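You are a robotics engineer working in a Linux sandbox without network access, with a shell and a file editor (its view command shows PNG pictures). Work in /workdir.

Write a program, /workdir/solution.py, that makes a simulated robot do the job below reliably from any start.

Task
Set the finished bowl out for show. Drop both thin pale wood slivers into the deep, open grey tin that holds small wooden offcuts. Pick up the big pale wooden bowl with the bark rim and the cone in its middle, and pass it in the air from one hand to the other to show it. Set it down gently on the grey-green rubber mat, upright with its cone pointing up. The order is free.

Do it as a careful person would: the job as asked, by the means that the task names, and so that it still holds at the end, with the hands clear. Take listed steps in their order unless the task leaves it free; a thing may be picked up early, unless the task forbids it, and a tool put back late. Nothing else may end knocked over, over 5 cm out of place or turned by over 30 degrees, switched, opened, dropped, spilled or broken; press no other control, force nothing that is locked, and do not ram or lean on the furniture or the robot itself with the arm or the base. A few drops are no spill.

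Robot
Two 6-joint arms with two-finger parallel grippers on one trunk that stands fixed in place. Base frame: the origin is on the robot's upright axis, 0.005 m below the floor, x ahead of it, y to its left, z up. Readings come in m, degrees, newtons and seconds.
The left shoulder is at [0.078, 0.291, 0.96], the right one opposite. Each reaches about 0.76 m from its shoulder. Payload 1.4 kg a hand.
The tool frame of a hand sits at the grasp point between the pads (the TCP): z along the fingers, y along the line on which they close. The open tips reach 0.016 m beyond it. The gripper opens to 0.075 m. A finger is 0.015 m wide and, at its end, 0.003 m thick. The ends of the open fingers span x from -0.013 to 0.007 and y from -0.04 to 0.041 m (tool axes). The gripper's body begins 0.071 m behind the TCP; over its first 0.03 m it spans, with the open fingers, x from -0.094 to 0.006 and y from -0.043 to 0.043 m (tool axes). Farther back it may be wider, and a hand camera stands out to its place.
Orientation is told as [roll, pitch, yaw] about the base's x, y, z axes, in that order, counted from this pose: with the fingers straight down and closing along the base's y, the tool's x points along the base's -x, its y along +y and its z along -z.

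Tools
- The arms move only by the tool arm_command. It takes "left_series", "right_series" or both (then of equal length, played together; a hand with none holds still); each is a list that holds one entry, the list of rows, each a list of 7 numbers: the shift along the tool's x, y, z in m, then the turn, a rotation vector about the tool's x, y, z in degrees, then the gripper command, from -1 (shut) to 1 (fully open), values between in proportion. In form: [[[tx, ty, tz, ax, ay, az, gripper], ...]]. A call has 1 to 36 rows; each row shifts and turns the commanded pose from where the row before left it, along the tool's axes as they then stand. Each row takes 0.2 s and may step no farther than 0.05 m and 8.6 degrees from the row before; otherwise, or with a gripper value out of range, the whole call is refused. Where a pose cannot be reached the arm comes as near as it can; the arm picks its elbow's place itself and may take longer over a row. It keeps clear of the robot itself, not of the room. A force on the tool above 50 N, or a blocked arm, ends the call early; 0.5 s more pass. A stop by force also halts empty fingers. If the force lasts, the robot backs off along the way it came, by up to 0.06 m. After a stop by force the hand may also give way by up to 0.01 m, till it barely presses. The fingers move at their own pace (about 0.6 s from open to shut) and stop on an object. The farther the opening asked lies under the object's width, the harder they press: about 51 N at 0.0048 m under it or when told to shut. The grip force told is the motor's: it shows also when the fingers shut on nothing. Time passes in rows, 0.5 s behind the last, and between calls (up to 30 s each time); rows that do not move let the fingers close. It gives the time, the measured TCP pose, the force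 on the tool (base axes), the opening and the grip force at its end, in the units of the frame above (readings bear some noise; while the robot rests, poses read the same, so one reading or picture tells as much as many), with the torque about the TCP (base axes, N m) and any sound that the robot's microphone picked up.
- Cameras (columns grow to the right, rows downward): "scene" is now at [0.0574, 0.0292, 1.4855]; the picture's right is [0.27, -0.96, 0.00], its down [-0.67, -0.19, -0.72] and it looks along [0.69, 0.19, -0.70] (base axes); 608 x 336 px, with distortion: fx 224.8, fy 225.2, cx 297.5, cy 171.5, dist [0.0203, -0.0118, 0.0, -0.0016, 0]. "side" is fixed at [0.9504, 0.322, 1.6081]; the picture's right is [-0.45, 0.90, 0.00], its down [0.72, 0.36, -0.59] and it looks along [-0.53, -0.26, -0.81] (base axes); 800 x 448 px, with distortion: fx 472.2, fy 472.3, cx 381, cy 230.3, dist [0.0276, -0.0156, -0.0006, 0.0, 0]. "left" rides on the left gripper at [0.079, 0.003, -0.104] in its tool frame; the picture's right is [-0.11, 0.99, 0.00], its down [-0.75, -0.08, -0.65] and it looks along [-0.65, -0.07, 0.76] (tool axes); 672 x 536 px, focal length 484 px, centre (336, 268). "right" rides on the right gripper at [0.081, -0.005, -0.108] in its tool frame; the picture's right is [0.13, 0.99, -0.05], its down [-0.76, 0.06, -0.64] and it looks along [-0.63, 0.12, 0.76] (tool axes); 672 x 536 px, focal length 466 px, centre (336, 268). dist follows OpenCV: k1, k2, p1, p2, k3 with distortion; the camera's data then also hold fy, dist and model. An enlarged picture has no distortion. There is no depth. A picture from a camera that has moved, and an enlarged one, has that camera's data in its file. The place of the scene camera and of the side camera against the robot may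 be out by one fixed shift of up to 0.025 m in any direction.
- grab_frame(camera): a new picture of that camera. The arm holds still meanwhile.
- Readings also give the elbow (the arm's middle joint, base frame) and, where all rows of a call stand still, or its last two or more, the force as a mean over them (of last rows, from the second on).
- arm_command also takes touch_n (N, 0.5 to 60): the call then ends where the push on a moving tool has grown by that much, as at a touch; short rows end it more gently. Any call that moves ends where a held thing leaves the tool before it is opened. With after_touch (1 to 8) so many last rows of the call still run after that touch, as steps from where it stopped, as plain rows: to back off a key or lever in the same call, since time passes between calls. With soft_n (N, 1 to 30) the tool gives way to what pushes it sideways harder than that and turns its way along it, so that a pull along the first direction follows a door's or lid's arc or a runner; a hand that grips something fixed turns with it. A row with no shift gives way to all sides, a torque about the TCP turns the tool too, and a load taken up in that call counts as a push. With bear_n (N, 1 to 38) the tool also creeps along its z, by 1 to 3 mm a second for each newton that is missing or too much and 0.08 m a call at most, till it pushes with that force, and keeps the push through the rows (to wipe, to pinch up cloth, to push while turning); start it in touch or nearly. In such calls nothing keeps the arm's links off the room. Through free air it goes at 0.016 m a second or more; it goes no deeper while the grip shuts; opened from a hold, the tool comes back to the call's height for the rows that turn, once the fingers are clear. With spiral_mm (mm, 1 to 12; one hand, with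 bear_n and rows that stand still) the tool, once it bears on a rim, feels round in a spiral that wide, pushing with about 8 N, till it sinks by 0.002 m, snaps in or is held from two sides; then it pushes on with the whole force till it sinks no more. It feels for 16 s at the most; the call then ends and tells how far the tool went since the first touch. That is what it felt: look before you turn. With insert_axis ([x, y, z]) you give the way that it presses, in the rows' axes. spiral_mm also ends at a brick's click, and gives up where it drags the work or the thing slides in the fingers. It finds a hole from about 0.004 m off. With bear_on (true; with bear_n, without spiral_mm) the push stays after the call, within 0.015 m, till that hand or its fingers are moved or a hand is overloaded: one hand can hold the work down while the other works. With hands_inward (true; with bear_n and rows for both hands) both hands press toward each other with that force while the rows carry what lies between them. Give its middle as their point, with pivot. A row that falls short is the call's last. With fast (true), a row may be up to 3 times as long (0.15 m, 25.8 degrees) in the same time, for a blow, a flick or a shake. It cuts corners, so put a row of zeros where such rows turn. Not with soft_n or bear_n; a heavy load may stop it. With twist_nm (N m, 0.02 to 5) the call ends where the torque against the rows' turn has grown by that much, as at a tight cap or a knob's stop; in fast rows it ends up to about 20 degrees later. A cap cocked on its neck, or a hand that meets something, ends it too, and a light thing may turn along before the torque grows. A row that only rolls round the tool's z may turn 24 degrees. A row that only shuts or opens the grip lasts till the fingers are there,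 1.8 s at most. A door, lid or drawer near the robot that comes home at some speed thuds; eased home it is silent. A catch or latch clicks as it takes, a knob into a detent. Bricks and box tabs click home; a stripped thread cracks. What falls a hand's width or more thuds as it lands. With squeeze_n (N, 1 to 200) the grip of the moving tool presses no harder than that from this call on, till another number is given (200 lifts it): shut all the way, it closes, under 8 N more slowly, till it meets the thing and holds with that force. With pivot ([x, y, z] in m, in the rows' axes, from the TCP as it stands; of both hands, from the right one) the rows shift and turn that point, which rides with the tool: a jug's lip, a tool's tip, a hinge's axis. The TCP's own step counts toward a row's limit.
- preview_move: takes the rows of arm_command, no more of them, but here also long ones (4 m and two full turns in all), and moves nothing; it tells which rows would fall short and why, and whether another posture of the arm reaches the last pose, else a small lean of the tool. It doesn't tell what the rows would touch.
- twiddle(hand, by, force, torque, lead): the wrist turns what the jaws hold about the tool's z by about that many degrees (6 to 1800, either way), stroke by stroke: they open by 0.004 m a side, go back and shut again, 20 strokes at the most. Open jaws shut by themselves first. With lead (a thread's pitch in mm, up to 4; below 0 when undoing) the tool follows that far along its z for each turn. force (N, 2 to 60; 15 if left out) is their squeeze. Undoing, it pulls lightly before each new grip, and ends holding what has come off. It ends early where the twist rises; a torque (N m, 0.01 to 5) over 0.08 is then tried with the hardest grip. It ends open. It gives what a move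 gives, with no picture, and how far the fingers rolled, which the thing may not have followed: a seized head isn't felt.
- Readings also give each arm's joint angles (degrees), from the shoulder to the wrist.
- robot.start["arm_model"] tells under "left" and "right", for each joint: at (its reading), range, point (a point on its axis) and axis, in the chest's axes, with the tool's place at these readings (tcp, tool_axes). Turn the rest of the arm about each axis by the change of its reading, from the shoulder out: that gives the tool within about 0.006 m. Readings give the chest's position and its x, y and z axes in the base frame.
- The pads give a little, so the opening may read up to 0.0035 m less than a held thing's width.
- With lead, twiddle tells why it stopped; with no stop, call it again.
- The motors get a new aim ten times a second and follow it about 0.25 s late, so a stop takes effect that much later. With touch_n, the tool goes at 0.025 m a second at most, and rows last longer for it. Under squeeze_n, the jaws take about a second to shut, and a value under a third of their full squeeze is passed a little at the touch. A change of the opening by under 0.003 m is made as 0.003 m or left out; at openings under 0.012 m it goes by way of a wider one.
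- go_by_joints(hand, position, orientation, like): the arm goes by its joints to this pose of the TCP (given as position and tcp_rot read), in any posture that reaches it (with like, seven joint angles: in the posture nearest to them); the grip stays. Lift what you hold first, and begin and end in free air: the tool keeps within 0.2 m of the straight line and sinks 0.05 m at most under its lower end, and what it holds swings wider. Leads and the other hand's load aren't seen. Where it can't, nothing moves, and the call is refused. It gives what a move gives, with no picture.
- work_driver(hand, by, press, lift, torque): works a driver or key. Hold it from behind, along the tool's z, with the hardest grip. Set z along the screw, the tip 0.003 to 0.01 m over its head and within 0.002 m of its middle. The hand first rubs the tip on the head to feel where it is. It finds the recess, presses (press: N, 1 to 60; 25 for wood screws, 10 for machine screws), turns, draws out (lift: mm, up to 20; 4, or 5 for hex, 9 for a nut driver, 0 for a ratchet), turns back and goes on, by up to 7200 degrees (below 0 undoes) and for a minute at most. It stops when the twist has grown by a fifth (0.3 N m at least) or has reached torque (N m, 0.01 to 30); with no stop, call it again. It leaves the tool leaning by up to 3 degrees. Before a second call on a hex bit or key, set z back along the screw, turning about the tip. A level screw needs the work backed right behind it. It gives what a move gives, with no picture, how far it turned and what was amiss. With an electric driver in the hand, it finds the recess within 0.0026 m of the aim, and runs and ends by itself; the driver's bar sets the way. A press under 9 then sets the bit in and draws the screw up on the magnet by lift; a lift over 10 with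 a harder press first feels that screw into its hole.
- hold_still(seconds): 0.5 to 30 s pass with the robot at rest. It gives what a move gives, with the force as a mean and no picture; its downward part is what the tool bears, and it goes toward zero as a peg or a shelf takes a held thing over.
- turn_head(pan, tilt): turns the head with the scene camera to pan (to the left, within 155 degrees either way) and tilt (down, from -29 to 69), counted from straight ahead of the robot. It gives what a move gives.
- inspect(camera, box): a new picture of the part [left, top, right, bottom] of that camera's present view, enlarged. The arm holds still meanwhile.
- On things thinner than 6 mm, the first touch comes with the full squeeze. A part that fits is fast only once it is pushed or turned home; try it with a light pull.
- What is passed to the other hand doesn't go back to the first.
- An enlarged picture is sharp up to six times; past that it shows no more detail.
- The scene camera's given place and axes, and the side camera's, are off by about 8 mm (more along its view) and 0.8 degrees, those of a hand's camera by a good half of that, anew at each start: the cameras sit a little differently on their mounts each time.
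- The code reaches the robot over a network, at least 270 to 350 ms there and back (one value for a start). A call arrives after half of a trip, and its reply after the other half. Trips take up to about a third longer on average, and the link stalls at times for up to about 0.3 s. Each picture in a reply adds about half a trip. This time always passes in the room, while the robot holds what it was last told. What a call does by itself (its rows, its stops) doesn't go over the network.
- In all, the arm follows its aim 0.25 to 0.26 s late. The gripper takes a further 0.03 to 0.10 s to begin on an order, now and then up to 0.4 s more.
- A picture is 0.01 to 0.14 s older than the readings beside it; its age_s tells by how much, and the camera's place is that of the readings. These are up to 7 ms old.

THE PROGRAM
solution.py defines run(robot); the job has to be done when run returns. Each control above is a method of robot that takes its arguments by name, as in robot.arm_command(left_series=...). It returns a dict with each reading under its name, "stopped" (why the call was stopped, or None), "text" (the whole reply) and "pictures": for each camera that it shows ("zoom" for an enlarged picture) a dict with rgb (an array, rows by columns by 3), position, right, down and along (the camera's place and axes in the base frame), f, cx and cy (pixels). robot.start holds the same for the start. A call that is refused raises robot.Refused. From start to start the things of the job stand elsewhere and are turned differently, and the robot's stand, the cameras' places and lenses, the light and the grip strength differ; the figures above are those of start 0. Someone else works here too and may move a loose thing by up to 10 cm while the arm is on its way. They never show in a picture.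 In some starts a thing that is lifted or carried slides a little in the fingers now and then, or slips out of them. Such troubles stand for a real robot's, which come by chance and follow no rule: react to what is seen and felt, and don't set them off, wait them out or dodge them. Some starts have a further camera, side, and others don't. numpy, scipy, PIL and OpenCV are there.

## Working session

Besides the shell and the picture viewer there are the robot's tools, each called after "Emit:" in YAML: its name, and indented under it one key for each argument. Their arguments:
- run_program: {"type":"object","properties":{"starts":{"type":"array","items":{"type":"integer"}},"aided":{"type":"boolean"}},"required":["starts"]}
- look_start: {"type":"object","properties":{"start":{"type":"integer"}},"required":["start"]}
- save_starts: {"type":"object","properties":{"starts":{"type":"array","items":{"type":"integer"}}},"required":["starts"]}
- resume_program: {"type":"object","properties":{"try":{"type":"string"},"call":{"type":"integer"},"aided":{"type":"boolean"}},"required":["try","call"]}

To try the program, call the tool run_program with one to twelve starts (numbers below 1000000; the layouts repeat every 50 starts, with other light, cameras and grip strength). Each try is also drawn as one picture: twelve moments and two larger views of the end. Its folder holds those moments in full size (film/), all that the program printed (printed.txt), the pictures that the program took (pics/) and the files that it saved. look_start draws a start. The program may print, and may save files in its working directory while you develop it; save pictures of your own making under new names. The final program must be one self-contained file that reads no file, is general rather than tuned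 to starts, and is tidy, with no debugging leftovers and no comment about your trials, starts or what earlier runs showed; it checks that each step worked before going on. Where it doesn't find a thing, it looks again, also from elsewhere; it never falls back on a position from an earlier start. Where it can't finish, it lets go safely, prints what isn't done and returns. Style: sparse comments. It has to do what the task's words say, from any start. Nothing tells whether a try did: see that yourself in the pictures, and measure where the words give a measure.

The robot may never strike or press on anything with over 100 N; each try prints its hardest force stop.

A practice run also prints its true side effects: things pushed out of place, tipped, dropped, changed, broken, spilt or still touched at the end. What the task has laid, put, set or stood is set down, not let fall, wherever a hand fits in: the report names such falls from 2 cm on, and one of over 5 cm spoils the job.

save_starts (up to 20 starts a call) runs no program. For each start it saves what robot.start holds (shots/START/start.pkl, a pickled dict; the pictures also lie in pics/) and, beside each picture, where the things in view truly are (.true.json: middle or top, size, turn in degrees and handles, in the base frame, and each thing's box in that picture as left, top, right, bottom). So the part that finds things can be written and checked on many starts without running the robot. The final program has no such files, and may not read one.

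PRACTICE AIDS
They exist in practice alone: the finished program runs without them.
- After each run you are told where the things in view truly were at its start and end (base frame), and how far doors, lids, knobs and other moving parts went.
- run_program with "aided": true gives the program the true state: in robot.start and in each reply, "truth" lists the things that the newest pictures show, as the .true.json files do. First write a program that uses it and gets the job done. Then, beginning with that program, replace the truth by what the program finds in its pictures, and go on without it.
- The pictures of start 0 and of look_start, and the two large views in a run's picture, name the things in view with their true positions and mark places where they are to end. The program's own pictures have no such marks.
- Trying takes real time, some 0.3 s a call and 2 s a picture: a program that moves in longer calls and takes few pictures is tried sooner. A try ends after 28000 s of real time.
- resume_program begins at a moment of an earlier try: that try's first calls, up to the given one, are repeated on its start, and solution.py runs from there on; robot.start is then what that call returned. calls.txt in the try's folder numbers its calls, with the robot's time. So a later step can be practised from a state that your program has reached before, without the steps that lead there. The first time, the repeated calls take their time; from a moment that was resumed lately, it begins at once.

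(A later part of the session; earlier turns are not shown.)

Emit:
run_program:
  starts: [5,6,7,8,9,10,11,12]
  aided: true

```text
start 5: the program ran to its end; ended at 258 s after 139 calls; force stops 0; side effects: store glue bottle tipped; store glue bottle was pushed out of place; picture: runs/012_start5/film.png
truly, at the start (base frame, m): wood sliver middle [0.424, 0.154, 0.772], turned 7.0 degrees; scrap tin middle [0.439, -0.134, 0.793], turned -167.0 degrees; wood sliver middle [0.431, 0.067, 0.772], turned 7.0 degrees; volcano bowl middle [0.499, 0.415, 0.824], turned -176.0 degrees; rubber mat top [0.456, 0.118, 0.771], turned 5.0 degrees; parted off stub middle [0.419, -0.138, 0.781], turned -167.0 degrees; parted off stub middle [0.445, -0.114, 0.782], turned -167.0 degrees; parted off stub middle [0.453, -0.148, 0.782], turned -167.0 degrees; rubber mat middle [0.456, 0.118, 0.768], turned 7.0 degrees; felt wax applicator middle [0.633, -0.203, 0.784], turned 45.0 degrees
truly, at the end (base frame, m): wood sliver middle [0.448, -0.128, 0.777], turned 50.0 degrees; scrap tin middle [0.439, -0.134, 0.793], turned -167.0 degrees; wood sliver middle [0.455, -0.132, 0.771], turned 14.0 degrees; volcano bowl middle [0.455, 0.13, 0.829], turned 170.0 degrees; rubber mat top [0.459, 0.133, 0.771], turned 4.0 degrees
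truly, parts that move: bench cupboard door turns from 0 (shut) to 100 (open) degrees: 0 at the start, 0 to 0 on the way, 0 at the end; top drawer slides from 0 (shut) to 347 (open) mm: 0 at the start, 0 to 0 on the way, 0 at the end; second drawer slides from 0 (shut) to 347 (open) mm: 0 at the start, 0 to 0 on the way, 0 at the end; direction switch turns from 0 (shut) to 50 (open) degrees: 50 at the start, 50 to 50 on the way, 50 at the end
Done.

start 6: the program ran to its end; ended at 268 s after 148 calls; force stops 0; side effects: none; picture: runs/012_start6/film.png
truly, at the start (base frame, m): wood sliver middle [0.501, 0.02, 0.76], turned 1.0 degrees; scrap tin middle [0.494, -0.298, 0.781], turned 149.0 degrees; wood sliver middle [0.5, -0.064, 0.76], turned 1.0 degrees; volcano bowl middle [0.48, 0.355, 0.81], turned -166.0 degrees; rubber mat top [0.528, -0.018, 0.758], turned -1.0 degrees; rubber mat middle [0.528, -0.018, 0.756], turned 1.0 degrees; parted off stub middle [0.476, -0.287, 0.768], turned 149.0 degrees; parted off stub middle [0.511, -0.288, 0.772], turned 149.0 degrees; parted off stub middle [0.494, -0.318, 0.769], turned 149.0 degrees
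truly, at the end (base frame, m): wood sliver middle [0.492, -0.306, 0.761], turned -12.0 degrees; scrap tin middle [0.494, -0.298, 0.781], turned 149.0 degrees; wood sliver middle [0.501, -0.301, 0.759], turned -7.0 degrees; volcano bowl middle [0.527, -0.014, 0.815], turned 150.0 degrees; rubber mat top [0.53, -0.015, 0.758], turned -1.0 degrees
truly, parts that move: bench cupboard door turns from 0 (shut) to 100 (open) degrees: 0 at the start, 0 to 0 on the way, 0 at the end; top drawer slides from 0 (shut) to 336 (open) mm: 0 at the start, 0 to 0 on the way, 0 at the end; second drawer slides from 0 (shut) to 336 (open) mm: 0 at the start, 0 to 0 on the way, 0 at the end; third drawer slides from 0 (shut) to 336 (open) mm: 0 at the start, 0 to 0 on the way, 0 at the end
Setback: the sliver no longer lies where it lay.
Done.

start 7: the program ran to its end; ended at 253 s after 137 calls; force stops 0; side effects: none; picture: runs/012_start7/film.png
truly, at the start (base frame, m): wood sliver middle [0.477, 0.027, 0.85], turned 5.0 degrees; scrap tin middle [0.638, -0.185, 0.874], turned 97.0 degrees; wood sliver middle [0.482, -0.066, 0.85], turned 5.0 degrees; volcano bowl middle [0.474, 0.327, 0.906], turned 92.0 degrees; rubber mat top [0.511, -0.013, 0.848], turned 3.0 degrees; parted off stub middle [0.62, -0.199, 0.859], turned 97.0 degrees; parted off stub middle [0.635, -0.163, 0.858], turned 97.0 degrees; lid middle [0.425, 0.641, 0.94], turned 132.0 degrees; parted off stub middle [0.659, -0.194, 0.861], turned 97.0 degrees; green dye bottle middle [0.425, 0.641, 0.893], turned 132.0 degrees; rubber mat middle [0.511, -0.013, 0.846], turned 5.0 degrees; felt wax applicator middle [0.743, -0.316, 0.864], turned 29.0 degrees; oil applicator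 middle [0.767, -0.198, 0.864], turned 66.0 degrees; mount board show card middle [0.761, -0.459, 0.844], turned -84.0 degrees; bench cupboard door middle [0.417, -0.155, 0.469], turned to 0.0 degrees (shut 0.0, open 100.0)
truly, at the end (base frame, m): wood sliver middle [0.645, -0.179, 0.849], turned 8.0 degrees; scrap tin middle [0.638, -0.185, 0.874], turned 97.0 degrees; wood sliver middle [0.652, -0.168, 0.854], turned 43.0 degrees; volcano bowl middle [0.512, -0.016, 0.911], turned 15.0 degrees; rubber mat top [0.511, -0.012, 0.848], turned 3.0 degrees; lid middle [0.425, 0.641, 0.94], turned 132.0 degrees; green dye bottle middle [0.425, 0.641, 0.893], turned 132.0 degrees
truly, parts that move: bench cupboard door turns from 0 (shut) to 100 (open) degrees: 0 at the start, 0 to 0 on the way, 0 at the end; top drawer slides from 0 (shut) to 375 (open) mm: 0 at the start, 0 to 0 on the way, 0 at the end; second drawer slides from 0 (shut) to 375 (open) mm: 0 at the start, 0 to 0 on the way, 0 at the end
Done.

start 8: the program ran to its end; ended at 282 s after 152 calls; force stops 0; side effects: none; picture: runs/012_start8/film.png
truly, at the start (base frame, m): wood sliver middle [0.503, 0.07, 0.776], turned -8.0 degrees; scrap tin middle [0.602, -0.166, 0.796], turned 72.0 degrees; wood sliver middle [0.487, -0.015, 0.776], turned -8.0 degrees; volcano bowl middle [0.544, 0.385, 0.827], turned 77.0 degrees; rubber mat top [0.524, 0.027, 0.774], turned -10.0 degrees; rubber mat middle [0.524, 0.027, 0.771], turned -8.0 degrees; parted off stub middle [0.583, -0.17, 0.784], turned 72.0 degrees; parted off stub middle [0.609, -0.147, 0.783], turned 72.0 degrees; parted off stub middle [0.616, -0.181, 0.786], turned 72.0 degrees; lid middle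 [0.574, -0.354, 0.859], turned 19.0 degrees
truly, at the end (base frame, m): wood sliver middle [0.61, -0.166, 0.781], turned 51.0 degrees; scrap tin middle [0.602, -0.166, 0.796], turned 72.0 degrees; wood sliver middle [0.613, -0.165, 0.774], turned -6.0 degrees; volcano bowl middle [0.524, 0.029, 0.831], turned -13.0 degrees; rubber mat top [0.526, 0.033, 0.774], turned -11.0 degrees
truly, parts that move: bench cupboard door turns from 0 (shut) to 100 (open) degrees: 0 at the start, 0 to 0 on the way, 0 at the end; top drawer slides from 0 (shut) to 342 (open) mm: 0 at the start, 0 to 0 on the way, 0 at the end; second drawer slides from 0 (shut) to 342 (open) mm: 0 at the start, 0 to 0 on the way, 0 at the end
Setback: the sliver no longer lies where it lay.
Done.

start 9: the program ran to its end; ended at 249 s after 134 calls; force stops 0; side effects: none; picture: runs/012_start9/film.png
truly, at the start (base frame, m): wood sliver middle [0.468, -0.17, 0.784], turned 4.0 degrees; scrap tin middle [0.47, -0.404, 0.805], turned 46.0 degrees; wood sliver middle [0.471, -0.257, 0.784], turned 4.0 degrees; volcano bowl middle [0.502, 0.08, 0.835], turned 178.0 degrees; rubber mat top [0.498, -0.208, 0.782], turned 2.0 degrees; parted off stub middle [0.45, -0.399, 0.792], turned 46.0 degrees; rubber mat middle [0.498, -0.208, 0.779], turned 4.0 degrees; parted off stub middle [0.476, -0.423, 0.794], turned 46.0 degrees
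truly, at the end (base frame, m): wood sliver middle [0.478, -0.404, 0.79], turned -34.0 degrees; scrap tin middle [0.47, -0.404, 0.805], turned 46.0 degrees; wood sliver middle [0.469, -0.392, 0.785], turned -71.0 degrees; volcano bowl middle [0.495, -0.211, 0.84], turned 103.0 degrees; rubber mat top [0.498, -0.208, 0.782], turned 2.0 degrees; parted off stub middle [0.45, -0.399, 0.792], turned 46.0 degrees; parted off stub middle [0.476, -0.423, 0.794], turned 46.0 degrees
truly, parts that move: bench cupboard door turns from 0 (shut) to 100 (open) degrees: 0 at the start, 0 to 0 on the way, 0 at the end; top drawer slides from 0 (shut) to 347 (open) mm: 0 at the start, 0 to 0 on the way, 0 at the end; second drawer slides from 0 (shut) to 347 (open) mm: 0 at the start, 0 to 0 on the way, 0 at the end
Done.

start 10: the program ran to its end; ended at 236 s after 130 calls; force stops 0; side effects: none; picture: runs/012_start10/film.png
truly, at the start (base frame, m): wood sliver middle [0.471, 0.043, 0.845], turned -5.0 degrees; scrap tin middle [0.476, -0.312, 0.868], turned 20.0 degrees; wood sliver middle [0.46, -0.05, 0.845], turned -5.0 degrees; volcano bowl middle [0.504, 0.41, 0.901], turned 95.0 degrees; rubber mat top [0.497, -0.002, 0.843], turned -7.0 degrees; parted off stub middle [0.458, -0.299, 0.856], turned 20.0 degrees; parted off stub middle [0.472, -0.334, 0.857], turned 20.0 degrees; parted off stub middle [0.496, -0.305, 0.853], turned 20.0 degrees; felt wax applicator middle [0.65, -0.35, 0.857], turned 22.0 degrees; rubber mat middle [0.497, -0.002, 0.841], turned -5.0 degrees; oil applicator middle [0.73, -0.296, 0.857], turned 10.0 degrees; top drawer middle [0.595, 0.421, 0.702], slid to 0.0 (shut 0.0, open 0.376); mount board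 show card middle [0.718, -0.497, 0.839], turned -89.0 degrees; bench cupboard door middle [0.392, -0.177, 0.462], turned to 0.0 degrees (shut 0.0, open 100.0); second drawer middle [0.594, 0.421, 0.569], slid to 0.0 (shut 0.0, open 0.376)
truly, at the end (base frame, m): wood sliver middle [0.475, -0.32, 0.851], turned 0.0 degrees; scrap tin middle [0.476, -0.312, 0.868], turned 20.0 degrees; wood sliver middle [0.469, -0.316, 0.844], turned -9.0 degrees; volcano bowl middle [0.499, 0.005, 0.907], turned 5.0 degrees; rubber mat top [0.501, 0.009, 0.843], turned -8.0 degrees; parted off stub middle [0.472, -0.335, 0.857], turned 20.0 degrees; parted off stub middle [0.458, -0.299, 0.856], turned 20.0 degrees; parted off stub middle [0.496, -0.305, 0.853], turned 20.0 degrees
truly, parts that move: top drawer slides from 0 (shut) to 376 (open) mm: 0 at the start, 0 to 0 on the way, 0 at the end; bench cupboard door turns from 0 (shut) to 100 (open) degrees: 0 at the start, 0 to 0 on the way, 0 at the end; second drawer slides from 0 (shut) to 376 (open) mm: 0 at the start, 0 to 0 on the way, 0 at the end
Done.

start 11: the program ran to its end; ended at 272 s after 149 calls; force stops 0; side effects: none; picture: runs/012_start11/film.png
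truly, at the start (base frame, m): wood sliver middle [0.439, -0.075, 0.866], turned 4.0 degrees; scrap tin middle [0.569, -0.343, 0.89], turned 123.0 degrees; wood sliver middle [0.443, -0.17, 0.866], turned 4.0 degrees; volcano bowl middle [0.477, 0.316, 0.923], turned 97.0 degrees; rubber mat top [0.472, -0.116, 0.864], turned 2.0 degrees; parted off stub middle [0.558, -0.364, 0.877], turned 123.0 degrees; rubber mat middle [0.472, -0.116, 0.861], turned 4.0 degrees; parted off stub middle [0.592, -0.341, 0.876], turned 123.0 degrees; lid middle [0.44, 0.629, 0.96], turned 31.0 degrees; felt wax applicator middle [0.685, -0.234, 0.879], turned -29.0 degrees; green dye bottle middle [0.44, 0.629, 0.911], turned 31.0 degrees; mount board show card middle [0.721, -0.354, 0.859], turned -85.0 degrees; oil applicator middle [0.749, -0.096, 0.879], turned 63.0 degrees; top drawer middle [0.536, 0.565, 0.72], slid to 0.0 (shut 0.0, open 0.383)
truly, at the end (base frame, m): wood sliver middle [0.555, -0.343, 0.872], turned 32.0 degrees; scrap tin middle [0.569, -0.343, 0.89], turned 123.0 degrees; wood sliver middle [0.571, -0.353, 0.868], turned -39.0 degrees; volcano bowl middle [0.469, -0.118, 0.928], turned 8.0 degrees; rubber mat top [0.472, -0.116, 0.864], turned 2.0 degrees; lid middle [0.44, 0.629, 0.96], turned 31.0 degrees; green dye bottle middle [0.44, 0.629, 0.911], turned 31.0 degrees
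truly, parts that move: top drawer slides from 0 (shut) to 383 (open) mm: 0 at the start, 0 to 0 on the way, 0 at the end; bench cupboard door turns from 0 (shut) to 100 (open) degrees: 0 at the start, 0 to 0 on the way, 0 at the end
Setback: the sliver no longer lies where it lay.
Done.

start 12: the program ran to its end; ended at 212 s after 146 calls; force stops 0; side effects: none; picture: runs/012_start12/film.png
truly, at the start (base frame, m): wood sliver middle [0.492, -0.012, 0.867], turned 5.0 degrees; scrap tin middle [0.502, -0.403, 0.891], turned -92.0 degrees; wood sliver middle [0.497, -0.109, 0.867], turned 5.0 degrees; volcano bowl middle [0.529, 0.303, 0.925], turned -86.0 degrees; rubber mat top [0.526, -0.053, 0.865], turned 3.0 degrees; parted off stub middle [0.482, -0.391, 0.878], turned -92.0 degrees; parted off stub middle [0.522, -0.392, 0.877], turned -92.0 degrees; parted off stub middle [0.501, -0.426, 0.876], turned -92.0 degrees; rubber mat middle [0.526, -0.053, 0.862], turned 5.0 degrees; felt wax applicator middle [0.716, -0.298, 0.882], turned -4.0 degrees; top drawer middle [0.574, 0.466, 0.72], slid to 0.0 (shut 0.0, open 0.388); oil applicator middle [0.727, -0.201, 0.882], turned -12.0 degrees; mount board show card middle [0.754, -0.469, 0.86], turned -87.0 degrees; second drawer middle [0.573, 0.466, 0.582], slid to 0.0 (shut 0.0, open 0.388); bench cupboard door middle [0.401, -0.161, 0.473], turned to 0.0 degrees (shut 0.0, open 100.0)
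truly, at the end (base frame, m): wood sliver middle [0.503, -0.411, 0.87], turned -7.0 degrees; scrap tin middle [0.502, -0.403, 0.891], turned -92.0 degrees; wood sliver middle [0.507, -0.408, 0.866], turned -9.0 degrees; volcano bowl middle [0.558, 0.24, 0.932], turned -104.0 degrees; rubber mat top [0.527, -0.053, 0.865], turned 3.0 degrees; parted off stub middle [0.482, -0.39, 0.878], turned -92.0 degrees; parted off stub middle [0.5, -0.428, 0.876], turned -92.0 degrees; parted off stub middle [0.523, -0.391, 0.877], turned -92.0 degrees
truly, parts that move: top drawer slides from 0 (shut) to 388 (open) mm: 0 at the start, 0 to 0 on the way, 0 at the end; second drawer slides from 0 (shut) to 388 (open) mm: 0 at the start, 0 to 0 on the way, 0 at the end; bench cupboard door turns from 0 (shut) to 100 (open) degrees: 0 at the start, 0 to 0 on the way, 0 at the end
Setback: a move was cut short: stopped in row 10 (left hand): the held thing left the tool; the commanded pose is now the measured one.
Setback: the bowl was not found standing.
Not done: the bowl was not passed to the other hand; the bowl does not stand on the mat.
```

```bash
cd /workdir/dev; python summ.py 012
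```

```text
012_start5 pinch 0.0249r 0.383r 0.433r hand 0.78 F8 e13 sh 0.92 0.93 0.75 tilt 2
      139 254 fit mat scene FAILED err [-5 -7 1]
012_start6 pinch 1.35e-05r 0.0401r 0.000124r 0.04r 0.04r hand 0.448 F11 e14 sh 0.9 0.95 0.81 tilt 3
       8 19 fit mat left FAILED err [-32 3 42]
       22 36 recover (the sliver no longer lies where it lay)
012_start7 pinch 0.466r 0.307r 0.644r hand 1.15 F11 e13 sh 0.92 0.85 0.81 tilt 3
012_start8 pinch 0.196r 0.788r 0.624r 0.18r hand 0.65 F14 e15 sh 0.94 0.91 0.78 tilt 5
       53 96 recover (the sliver no longer lies where it lay)
      152 278 fit mat scene FAILED err [2 6 0]
012_start9 pinch 0.021r 0.0224r 0.0207r hand 0.804 F9 e17 sh 0.87 0.74 0.8 tilt 3
      117 211 fit mat scene FAILED err [-2 2 6]
      120 219 fit mat scene FAILED err [-2 2 6]
012_start10 pinch 0.000806r 0.287r 0.255r hand 1.11 F9 e10 sh 0.95 0.92 0.76 tilt 3
012_start11 pinch 0.165r 0.166r 0.163r 0.166r 0.0662r hand 0.97 F11 e12 sh 0.95 0.91 0.76 tilt 3
       22 36 recover (the sliver no longer lies where it lay)
012_start12 pinch 0.0209r 0.0624r 0.0615r hand 1.08 F11 e25 sh 0.94 0.93 0.88 tilt 5
      103 178 NOTE arm_command stopped in row 10 (left hand): the held thing left the tool; the commanded pose is now the measured one
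      104 179 recover (a move was cut short: stopped in row 10 (left hand): the held thing left the tool; the commanded pose is now the 
      111 186 fit mouth scene FAILED 
      112 186 fit mouth scene FAILED 
      115 186 fit mouth scene FAILED 
      122 193 fit mouth scene FAILED 
      123 193 fit mouth scene FAILED 
      124 193 fit mouth scene FAILED 
      129 199 fit mouth scene FAILED 
      130 199 fit mouth scene FAILED 
      133 199 fit mouth scene FAILED 
      138 205 fit mouth scene FAILED 
      139 205 fit mouth scene FAILED 
      140 205 fit mouth scene FAILED 
      142 205 fit mouth scene FAILED 
      146 211 recover (the bowl was not found standing)
```

```bash
cd /workdir/dev && wc -l parts/* && cat parts/10_head.py parts/20_view.py parts/30_arm.py
```

```text
  149 parts/10_head.py
  231 parts/20_view.py
  148 parts/30_arm.py
  108 parts/35_body.py
  380 parts/40_bench.py
   94 parts/50_scout.py
  140 parts/60_planner.py
  318 parts/70_job.py
 1568 total
"""Drop the two slivers into the scrap tin, pass the bowl between the hands and stand it on the mat.

The things' places and the errors of cameras and arms are estimated together, by fitting outlines
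to the pictures. Lengths are in metres and angles in degrees; a pose is a pair (place, axes).
"""
import itertools

import cv2
import numpy as np
from scipy import ndimage
from scipy.spatial import cKDTree
from scipy.spatial.transform import Rotation

UP = np.array([0.0, 0.0, 1.0])
FLAT = np.array([1.0, 1.0, 0.0])
DOWN = np.diag([-1.0, 1.0, -1.0])
SAME = np.zeros(3), np.eye(3)

WIDEST = 0.075
PARKED = np.array([-65.0, -20.0, 100.0, 78.0, 90.0, 0.0])
PLATE_FRONT, PLATE_TOP = 0.17, 0.88
TIP = np.array([0.003, 0.0, 0.016])
STIFFNESS = np.array([80.0, 80.0, 80.0, 10.0, 10.0, 10.0])  # N m per radian
# A fingertip as its hand's camera sees it, in tool axes with y counted from the pad.
FINGER_OUTLINE = np.array([[6, 10.8, -20], [6, 6.9, -8], [6, 5, 4], [5.2, 3.3, 16], [5.2, 0.2, 16],
                           [-6.9, 0, 12], [-11.8, 0, 6], [-19.5, 0, -3]]) / 1000
# A finger's cross sections: their z, the x of their far edge and their thickness.
FINGER_SECTIONS = np.array([[16, -6, 3.5], [-12, -27, 8], [-30, -41, 16], [-68, -70, 32]]) / 1000

USUAL_HEIGHT = 0.8
MAT_THICKNESS = 0.005
SLIVER_THICKNESS = 0.004
# The bowl's rough proportions, in mean radii of its rim, and the rise of its wall.
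CONE_HEIGHT, MOUTH_RADIUS, RIM_HEIGHT, WALL_RISE = 0.85, 0.18, 0.565, 0.52
BOWL_WEIGHT = 5.0  # N, a first guess

PINCH_OPENING, NARROW_OPENING, RIM_OPENING = 0.034, 0.024, 0.05
GRIP_DEPTH, STAND_OFF = 0.023, 0.07
CARRY_HEIGHT, SHOW_HEIGHT = 0.05, 0.07


class Setback(Exception):
    """A step did not work out."""


def first(entry):
    return entry[0]


def unit(v):
    v = np.asarray(v, float)
    return v / np.maximum(np.linalg.norm(v, axis=-1, keepdims=True), 1e-12)


def rotation(vector):
    return cv2.Rodrigues(np.radians(np.asarray(vector, float)))[0]


def rotation_vector(R):
    return Rotation.from_matrix(R).as_rotvec(degrees=True)


def toward(angle):
    angle = np.radians(angle)
    return np.stack([np.cos(angle), np.sin(angle), np.zeros_like(angle)], -1)


def heading(v):
    return np.degrees(np.arctan2(v[1], v[0]))


def wrap(angle):
    return (angle + 180) % 360 - 180


def compose(a, b):
    return a[0] + a[1] @ b[0], a[1] @ b[1]


def inverse(a):
    return -a[1].T @ a[0], a[1].T


def small_pose(six):
    return six[:3], rotation(six[3:])


def shifted(pose, by):
    return pose[0] + by, pose[1]


def backed_off(pose, by):
    return shifted(pose, -by * pose[1][:, 2])


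def tucked(swing):
    """Joint angles of an arm that is drawn in, with its first joint at this angle."""
    return np.append(swing, PARKED[1:])


def tips_at(point, axes):
    return point - axes @ TIP, axes


def span(a, b):
    """How far apart two poses are, with a degree counted as six millimetres."""
    return max(np.linalg.norm(b[0] - a[0]), 0.006 * np.linalg.norm(rotation_vector(a[1].T @ b[1])))


def subdivide(corners, step):
    pieces = [np.linspace(a, b, 2 + int(np.abs(b - a).max() / step))[1:] for a, b in zip(corners, corners[1:])]
    return np.vstack([corners[0], *pieces])


def shortfall(value, wanted):
    return max(0.0, 1 - value / wanted) ** 2


def leaning(yaw, lean, tilt=0.0):
    """Tool axes with the fingers down, leaning toward the heading yaw and tilted across it."""
    return rotation(UP * yaw) @ rotation([tilt, 0, 0]) @ rotation([0, -lean, 0]) @ DOWN


def level_grid(low, high, step, z):
    x, y = np.meshgrid(np.arange(low[0], high[0], step), np.arange(low[1], high[1], step))
    return np.stack([x, y, np.full_like(x, z)], -1)


def sample(image, uv):
    """The picture's values at these pixels, zero outside it."""
    uv = np.clip(uv, -9999, 9999).astype(np.float32)
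    values = cv2.remap(image, uv.reshape(-1, uv.shape[-2], 2), None, cv2.INTER_LINEAR)
    return values.reshape(uv.shape[:-1] + image.shape[2:])


def disc(diameter):
    return cv2.getStructuringElement(cv2.MORPH_ELLIPSE, (diameter, diameter))


def best_run(gains):
    """The stretch with the greatest sum."""
    total = np.cumsum(np.append(0, gains))
    end = (total - np.minimum.accumulate(total)).argmax()
    return slice(total[:end + 1].argmin(), end)


def peaks(score, apart, count):
    found = np.argwhere(score == ndimage.maximum_filter(score, apart))
    return sorted(map(tuple, found), key=lambda at: -score[at])[:count]
class View:
    """A picture and its camera. A hand's camera comes with the hand that carries it."""

    def __init__(self, picture, belief, camera, hand=None):
        self.belief, self.camera, self.hand = belief, camera, hand
        self.rgb = cv2.GaussianBlur(np.asarray(picture["rgb"], np.float32), (0, 0), 0.7)
        self.light = np.log(self.rgb[..., :2].mean(2) + 20)
        self.f = np.array([picture["f"], picture.get("fy", picture["f"])], float)
        self.c = np.array([picture["cx"], picture["cy"]], float) - 0.5
        self.dist = np.array(picture.get("dist", np.zeros(5)), float)
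        axes = np.array([picture["right"], picture["down"], picture["along"]], float).T
        self.given = np.array(picture["position"], float), Rotation.from_matrix(axes).as_matrix()
        self.unknowns = [camera]
        if hand:
            self.q, self.opening = hand.q.copy(), hand.width
            self.given = compose(inverse(hand.arm.pose(hand.q)), self.given)
            self.unknowns += [camera + part for part in (" joints", " tool", " play")]
        self.free = np.zeros(self.light.shape, np.float32)
        self.free[2:-2, 2:-2] = 1
        self.place()

    def place(self):
        pose = compose(self.given, small_pose(self.belief[self.camera]))
        if self.hand:
            self.tool = self.hand.pose(self.q)
            pose = compose(self.tool, pose)
        self.p, self.R = pose

    def project(self, points):
        d = (np.asarray(points, float) - self.p) @ self.R
        n = d[..., :2] / np.maximum(d[..., 2:], 1e-3)
        if self.dist.any():
            k1, k2, p1, p2, k3 = self.dist
            x, y = np.clip(n[..., 0], -2, 2), np.clip(n[..., 1], -2, 2)
            r = np.minimum(x * x + y * y, 3.0)
            shear = np.stack([2 * p1 * x * y + p2 * (r + 2 * x * x), p1 * (r + 2 * y * y) + 2 * p2 * x * y], -1)
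            n = n * (1 + k1 * r + k2 * r * r + k3 * r ** 3)[..., None] + shear
        return n * self.f + self.c

    def on_level(self, uv, z):
        """Where the rays through these pixels of an undistorted picture meet the height z."""
        n = (np.asarray(uv, float) - self.c) / self.f
        rays = np.concatenate([n, np.ones_like(n[..., :1])], -1) @ self.R.T
        return self.p + rays * ((z - self.p[2]) / np.minimum(rays[..., 2], -1e-3))[..., None]

    def pixels_per_metre(self, point):
        return self.f[0] / max((point - self.p) @ self.R[:, 2], 0.03)

    def colours(self, points):
        return sample(self.rgb, self.project(points))

    def sees(self, points):
        return sample(self.free, self.project(points)) > 0.99

    def silhouette(self, points, grow=0):
        mask = np.zeros(self.free.shape, np.uint8)
        points = points[(points - self.p) @ self.R[:, 2] > 0.02]
        if len(points) > 2:
            hull = cv2.convexHull(np.clip(self.project(points), -9999, 9999).round().astype(np.int32))
            cv2.fillConvexPoly(mask, hull, 1)
            cv2.polylines(mask, [hull], True, 1, 1 + 2 * grow)
        return mask > 0

    def hide(self, points, grow=2):
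        self.free[self.silhouette(points, grow)] = 0

    def hide_balls(self, centres, radii):
        for centre, radius, uv in zip(centres, radii, self.project(centres)):
            if (centre - self.p) @ self.R[:, 2] > 0.06:
                cv2.circle(self.free, (int(uv[0]), int(uv[1])), int(radius * self.pixels_per_metre(centre)), 0, -1)

    def finger_outline(self):
        points, tangents = [], []
        for side in (1, -1):
            corners = (FINGER_OUTLINE + [0, self.opening / 2, 0]) * [1, side, 1]
            for a, b in zip(corners, corners[1:]):
                points += list(np.linspace(a, b, 7)[1:-1])
                tangents += [side * unit(b - a)] * 5
        return self.tool[0] + points @ self.tool[1].T, tangents @ self.tool[1].T

    def hide_gripper(self):
        p, R = self.tool
        for side in (1, -1):
            for (z0, x0, y0), (z1, x1, y1) in zip(FINGER_SECTIONS, FINGER_SECTIONS[1:]):
                corners = [(x, side * (self.opening / 2 + y), z) for z, far, thick in ((z0, x0, y0), (z1, x1, y1))
                           for x in (0.006, far) for y in (0, thick)]
                self.hide(p + corners @ R.T, 4)
        self.hide(p + list(itertools.product((0.01, -0.094), (-0.11, 0.11), (-0.066, -0.13))) @ R.T, 4)

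    def trace(self, points, tangents):
        """Pixels of an outline and its normals, which point to its right: the brighter side."""
        uv = self.project(points)
        along = unit(self.project(points + 1e-4 * tangents) - uv)
        return uv, along[..., ::-1] * [-1, 1]

    def contrast(self, uv, normal, reach):
        bright, dark = uv + reach * normal, uv - reach * normal
        seen = np.minimum(sample(self.free, bright), sample(self.free, dark)) > 0.99
        return (sample(self.light, bright) - sample(self.light, dark)) * seen

    def edges(self, uv, normal, width):
        """How far along each normal the best edge lies, and whether there is one."""
        steps = np.linspace(-width, width, 2 * int(min(4 * width, 30)) + 1)
        rise = self.contrast(uv[:, None] + steps[:, None] * normal[:, None], normal[:, None], 1.2)
        best = (rise * (1 - 0.4 * (steps / width) ** 2)).argmax(1)
        return steps[best], (rise[np.arange(len(uv)), best] > 0.055) & (np.abs(steps[best]) < width)


class Belief:
    """One Gaussian estimate over named groups of unknowns."""

    def __init__(self):
        self.mean, self.cov, self.slots = np.zeros(0), np.zeros((0, 0)), {}
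        self.random = np.random.default_rng(0)

    def __getitem__(self, name):
        return self.mean[self.slots[name]]

    def __setitem__(self, name, value):
        self.mean[self.slots[name]] = value

    def __contains__(self, name):
        return name in self.slots

    def spread(self, name):
        return np.sqrt(self.cov.diagonal()[self.slots[name]])

    def assume(self, name, value, spread):
        if name not in self.slots:
            self.slots[name] = len(self.mean) + np.arange(len(spread))
            self.mean, self.cov = np.pad(self.mean, (0, len(spread))), np.pad(self.cov, (0, len(spread)))
        slots = self.slots[name]
        self.mean[slots], self.cov[slots], self.cov[:, slots] = value, 0, 0
        self.loosen(name, spread)

    def loosen(self, name, spread):
        self.cov[self.slots[name], self.slots[name]] += np.square(spread)

    def loosen_along(self, name, direction):
        self.cov[np.ix_(self.slots[name], self.slots[name])] += np.outer(direction, direction)

    def first_fitting(self, candidates, fits):
        """Try the candidates in turn, and keep only what the first that fits has changed."""
        for candidate in candidates:
            saved = self.mean.copy(), self.cov.copy(), dict(self.slots)
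            if fits(candidate):
                return True
            self.mean, self.cov, self.slots = saved
        return False

    def fit(self, view, names, outline, rough=0.0006, need=0.55):
        """Update from the edges along outline(), which gives points and tangents good to `rough`.

        Returns the share of the visible outline that was found, or 0 and changes nothing.
        """
        slots = np.concatenate([self.slots[name] for name in view.unknowns + names])
        root = np.linalg.cholesky(self.cov[np.ix_(slots, slots)] + 1e-12 * np.eye(len(slots)))
        prior, gain = self.mean, np.linalg.solve(root, self.cov[slots]).T

        def trace(u):
            self.mean = prior + gain @ u
            view.place()
            return view.trace(*outline())

        view.place()
        points = outline()[0]
        seen = view.sees(points)
        if seen.sum() < 12:
            return 0.0
        noise = np.hypot(0.5, rough * view.pixels_per_metre(np.median(points[seen], 0)))
        u, information, share = EdgeSearch(view, trace, noise).solve(len(slots))
        if share < need or u @ u > 45:
            trace(0 * u)
            return 0.0
        trace(u)
        self.cov = self.cov + gain @ (np.linalg.inv(information) - np.eye(len(u))) @ gain.T
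        return share


class EdgeSearch:
    """Finds the unknowns u, standard normal beforehand, that lay trace(u) on a picture's edges."""

    def __init__(self, view, trace, noise):
        self.view, self.trace, self.noise = view, trace, noise

    def linearise(self, u):
        self.origin = u
        self.uv, self.normal = self.trace(u)
        self.slope = np.stack([(self.trace(u + 0.01 * e)[0] - self.uv) / 0.01 for e in np.eye(len(u))], -1)
        inside = (np.abs(self.uv / self.view.free.shape[::-1] - 0.5) < 0.6).all(1)
        self.slope[~inside] = 0
        _, sizes, modes = np.linalg.svd(self.slope.reshape(-1, len(u)), full_matrices=False)
        return sizes / np.sqrt(max(inside.sum(), 1)), modes

    def pixels(self, u):
        return self.uv + np.tensordot(u - self.origin, self.slope, (-1, -1))

    def score(self, u, reach):
        rise = np.clip(self.view.contrast(self.pixels(u), self.normal, reach), -0.3, 0.3)
        return rise.mean(-1) * np.exp(-0.008 * (u * u).sum(-1))

    def refine(self, u, widths):
        across = np.einsum("ni,nik->nk", self.normal, self.slope)
        for width in widths:
            uv = self.pixels(u)
            offset, found = self.view.edges(uv, self.normal, width)
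            wanted, scale = offset + across @ u, max(self.noise, width / 4)
            for _ in range(3):
                # Neighbouring edge points err together, so they count as twenty at the most.
                weight = found / (scale ** 2 + (wanted - across @ u) ** 2 / 2) * 20 / max(found.sum(), 40)
                information = np.eye(len(u)) + (across.T * weight) @ across
                u = np.linalg.solve(information, (across.T * weight) @ wanted)
        matched = found & (np.abs(wanted - across @ u) < 2 * self.noise)
        return u, information, matched.sum() / max((sample(self.view.free, uv) > 0.99).sum(), 20)

    def solve(self, count):
        sizes, modes = self.linearise(np.zeros(count))
        fine, trials = 3 * self.noise, []
        for start in np.outer([0, -1, 1, -2, 2] if sizes[0] > 25 else [0], modes[0]):
            sizes, modes = self.linearise(start)
            spread = np.minimum(1.3, 25 / np.maximum(sizes[:8], 1e-6))
            guesses = start + self.view.belief.random.normal(size=(2500, len(spread))) * spread @ modes[:8]
            reach = np.clip(sizes[0] / 3, 2, 7)
            for guess in [start, *guesses[np.argsort(-self.score(guesses, reach))[:8]]]:
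                u = self.refine(guess, [fine + 2 * reach, fine + reach, fine + 1, fine])[0]
                trials.append((self.score(u, 1.5 * self.noise + 0.5), u))
        u = max(trials, key=lambda trial: trial[0])[1]
        for width in (fine + 4, fine + 1, fine):
            self.linearise(u)
            u, information, share = self.refine(u, [width])
        return u, information, share
class Arm:
    """Kinematics of one arm."""

    def __init__(self, model, chest):
        used = [0, 1, 3, 4, 5, 6]
        at, point, axis = (np.array(model[key], float)[used] for key in ("at", "point", "axis"))
        self.low, self.high = np.array(model["range"], float)[used].T
        self.side = -np.sign(axis[0, 2])
        self.foot = np.array(chest) + [point[0, 0], point[0, 1], point[1, 2]]
        self.offset = np.linalg.norm((point[1] - point[0])[:2])
        self.upper = np.linalg.norm(point[2] - point[1])
        forearm = point[3] - point[2]
        self.fore = np.linalg.norm(forearm)
        self.crook = np.degrees(np.arctan2(forearm @ np.cross(axis[1], UP), forearm[2])) - at[1] - at[2]
        wrist = point[4] + axis[4] * ((point[3] - point[4]) @ axis[4])
        self.link = np.linalg.norm(wrist - point[3])
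        self.tool = np.array(model["tool_axes"]) @ (np.array(model["tcp"]) - wrist)

    def chain(self, q):
        """Shoulder, elbow, both wrist points and TCP, and the tool's axes."""
        plane = rotation(-self.side * q[0] * UP)
        pitch = q[1] + q[2] + q[3]
        angles = np.radians([q[1], q[1] + q[2] + self.crook, pitch])
        links = np.outer(np.sin(angles), plane[:, 0]) + np.outer(np.cos(angles), UP)
        links *= np.array([[self.upper], [self.fore], [self.link]])
        R = (plane @ rotation([0, pitch - 180, 0]) @ rotation([self.side * (q[4] - 90), 0, 0])
             @ rotation(self.side * q[5] * UP) @ DOWN)
        return np.cumsum([self.foot + self.offset * plane[:, 0], *links, R @ self.tool], axis=0), R

    def pose(self, q):
        points, R = self.chain(q)
        return points[-1], R

    def joints(self, p, R):
        """Joint angles for a tool pose, whatever their ranges; the arm is stretched if it is too far."""
        w = p - R @ self.tool - self.foot
        M = rotation(-heading(w) * UP) @ R @ DOWN
        pitch = np.arctan2(M[0, 2], M[2, 2]) + np.pi
        swing, roll = np.degrees([-np.arcsin(np.clip(M[1, 2], -1, 1)), np.arctan2(M[1, 0], M[1, 1])])
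        r = np.hypot(w[0], w[1]) - self.offset - self.link * np.sin(pitch)
        z = w[2] - self.link * np.cos(pitch)
        c = np.clip((r * r + z * z - self.upper ** 2 - self.fore ** 2) / (2 * self.upper * self.fore), -1, 1)
        bend = np.arccos(c)
        shoulder = np.degrees(np.arctan2(r, z) - np.arctan2(self.fore * np.sin(bend), self.upper + self.fore * c))
        elbow = np.degrees(bend) - self.crook
        return np.array([-self.side * heading(w), shoulder, elbow, np.degrees(pitch) - shoulder - elbow,
                         90 + self.side * swing, self.side * roll])

    def margin(self, q):
        """Degrees left to the nearest joint end, or to a stretched or folded elbow."""
        return min((q - self.low).min(), (self.high - q).min(), (q[2] + self.crook - 18) / 2, 160 - q[2])

    def sag(self, q, held):
        """Degrees that each joint gives for each newton of a bowl held at this pose from the tool."""
        centre = held[0] + 0.045 * held[1][:, 2]
        (shoulder, elbow, first, second, tcp), R = self.chain(q)
        across = toward(90 - self.side * q[0])
        axes = [UP, across, across, across, self.side * np.cross(unit(second - first), across), -self.side * R[:, 2]]
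        pivots = np.array([self.foot, shoulder, elbow, first, second, tcp - R[:, 0] * self.tool[0]])
        return -np.degrees(np.cross(axes, tcp + R @ centre - pivots)[:, 2] / STIFFNESS)


class Hand:
    """One arm: its readings, what it was told, what it bears and where it truly is."""

    def __init__(self, name, start, belief):
        self.name, self.belief = name, belief
        self.arm = Arm(start["arm_model"][name], start["chest position"])
        belief.assume(name, 0, [0.003, 0.003, 0.006, 0.4, 0.4, 0.4])
        belief.assume(name + " joints", 0, [0.5, 0.5, 0.5, 1.2, 1.2, 1.2])
        belief.assume(name + " tool", 0, [0.004, 0.004, 0.004, 2.0, 2.0, 3.5])
        self.forget_play()
        self.weight, self.held = 0.0, None
        self.read(start)
        self.opening = self.width
        self.resume()

    def read(self, reply):
        axes = Rotation.from_euler("xyz", reply[self.name + "_tcp_rot"], degrees=True).as_matrix() @ DOWN
        self.q = self.arm.joints(np.array(reply[self.name + "_position"]), axes)
        self.width = reply[self.name + "_grip_width"]

    def forget_play(self):
        self.belief.assume(self.name + " play", 0, [0.0012] * 3 + [0.35] * 3)

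    @property
    def parked(self):
        return np.abs(self.aim - PARKED).max() < 2

    @property
    def holding(self):
        return self.opening == 0 and 0.003 < self.width < 0.035

    def resume(self):
        """Take the readings as the aim, as after a call that was cut short."""
        self.aim, self.trim = self.q.copy(), np.zeros(6)
        self.weight *= self.holding
        self.told = self.arm.pose(self.command())

    def command(self):
        """The joint angles to ask for so that the loaded arm comes to its aim."""
        q = self.aim + self.trim - (self.weight and self.weight * self.arm.sag(self.aim, self.held))
        q[2] = max(q[2], 10 - self.arm.crook)
        return np.clip(q, self.arm.low + 0.3, self.arm.high - 0.3)

    def borne(self):
        """The weight on the hand, from how far its joints give."""
        sag = self.arm.sag(self.q, self.held)
        return (self.q - self.arm.joints(*self.told)) @ sag / (sag @ sag)

    def tool_error(self):
        return small_pose(self.belief[self.name + " tool"] + self.belief[self.name + " play"])

    def pose(self, q=None):
        q = self.q if q is None else q
        return compose(self.arm.pose(q + self.belief[self.name + " joints"]), self.tool_error())

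    def solve(self, pose):
        return self.arm.joints(*compose(pose, inverse(self.tool_error()))) - self.belief[self.name + " joints"]

    def line(self, goal, held=SAME):
        """Joint angles that take the tool, or what it holds at this pose, straight to the goal."""
        start = compose(self.pose(self.aim), held)
        turn = rotation_vector(goal[1] @ start[1].T)
        poses = [(start[0] + t * (goal[0] - start[0]), rotation(t * turn) @ start[1])
                 for t in np.linspace(0, 1, 2 + int(span(start, goal) / 0.02))[1:]]
        return [self.solve(compose(pose, inverse(held))) for pose in poses]

    def balls(self, q, opening):
        """Centres and radii of balls that fill the fingers (the first four), the hand and the arm."""
        points, _ = self.arm.chain(q)
        p, R = self.pose(q)
        half = opening / 2
        pairs = [(-0.003, half + 0.002, 0.004, 0.01), (-0.016, half + 0.006, -0.03, 0.02),
                 (-0.015, half + 0.018, -0.072, 0.026), (-0.07, half + 0.018, -0.076, 0.026),
                 (-0.044, 0.055, -0.09, 0.025)]
        body = np.array([(x, side * y, z, r) for x, y, z, r in pairs for side in (1, -1)]
                        + [(-0.044, 0, -0.11, 0.042), (-0.044, 0, -0.166, 0.045), (0.088, 0, -0.112, 0.028),
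                           (0.035, 0, -0.12, 0.018)])
        across = toward(90 - self.arm.side * q[0])
        motor = points[3] + 0.05 * np.cross(unit(points[3] - points[2]), across)
        links = np.vstack([motor, np.linspace(points[2], points[1], 7), np.linspace(points[1], points[0], 6)[1:4]])
        return np.vstack([p + body[:, :3] @ R.T, links]), np.append(body[:, 3], np.full(len(links), 0.045))

    def surface(self):
        centres, radii = self.balls(self.q, self.width)
        ways = unit([way for way in itertools.product((-1, 0, 1), repeat=3) if any(way)])
        return (centres[:, None] + radii[:, None, None] * ways).reshape(-1, 3)
```

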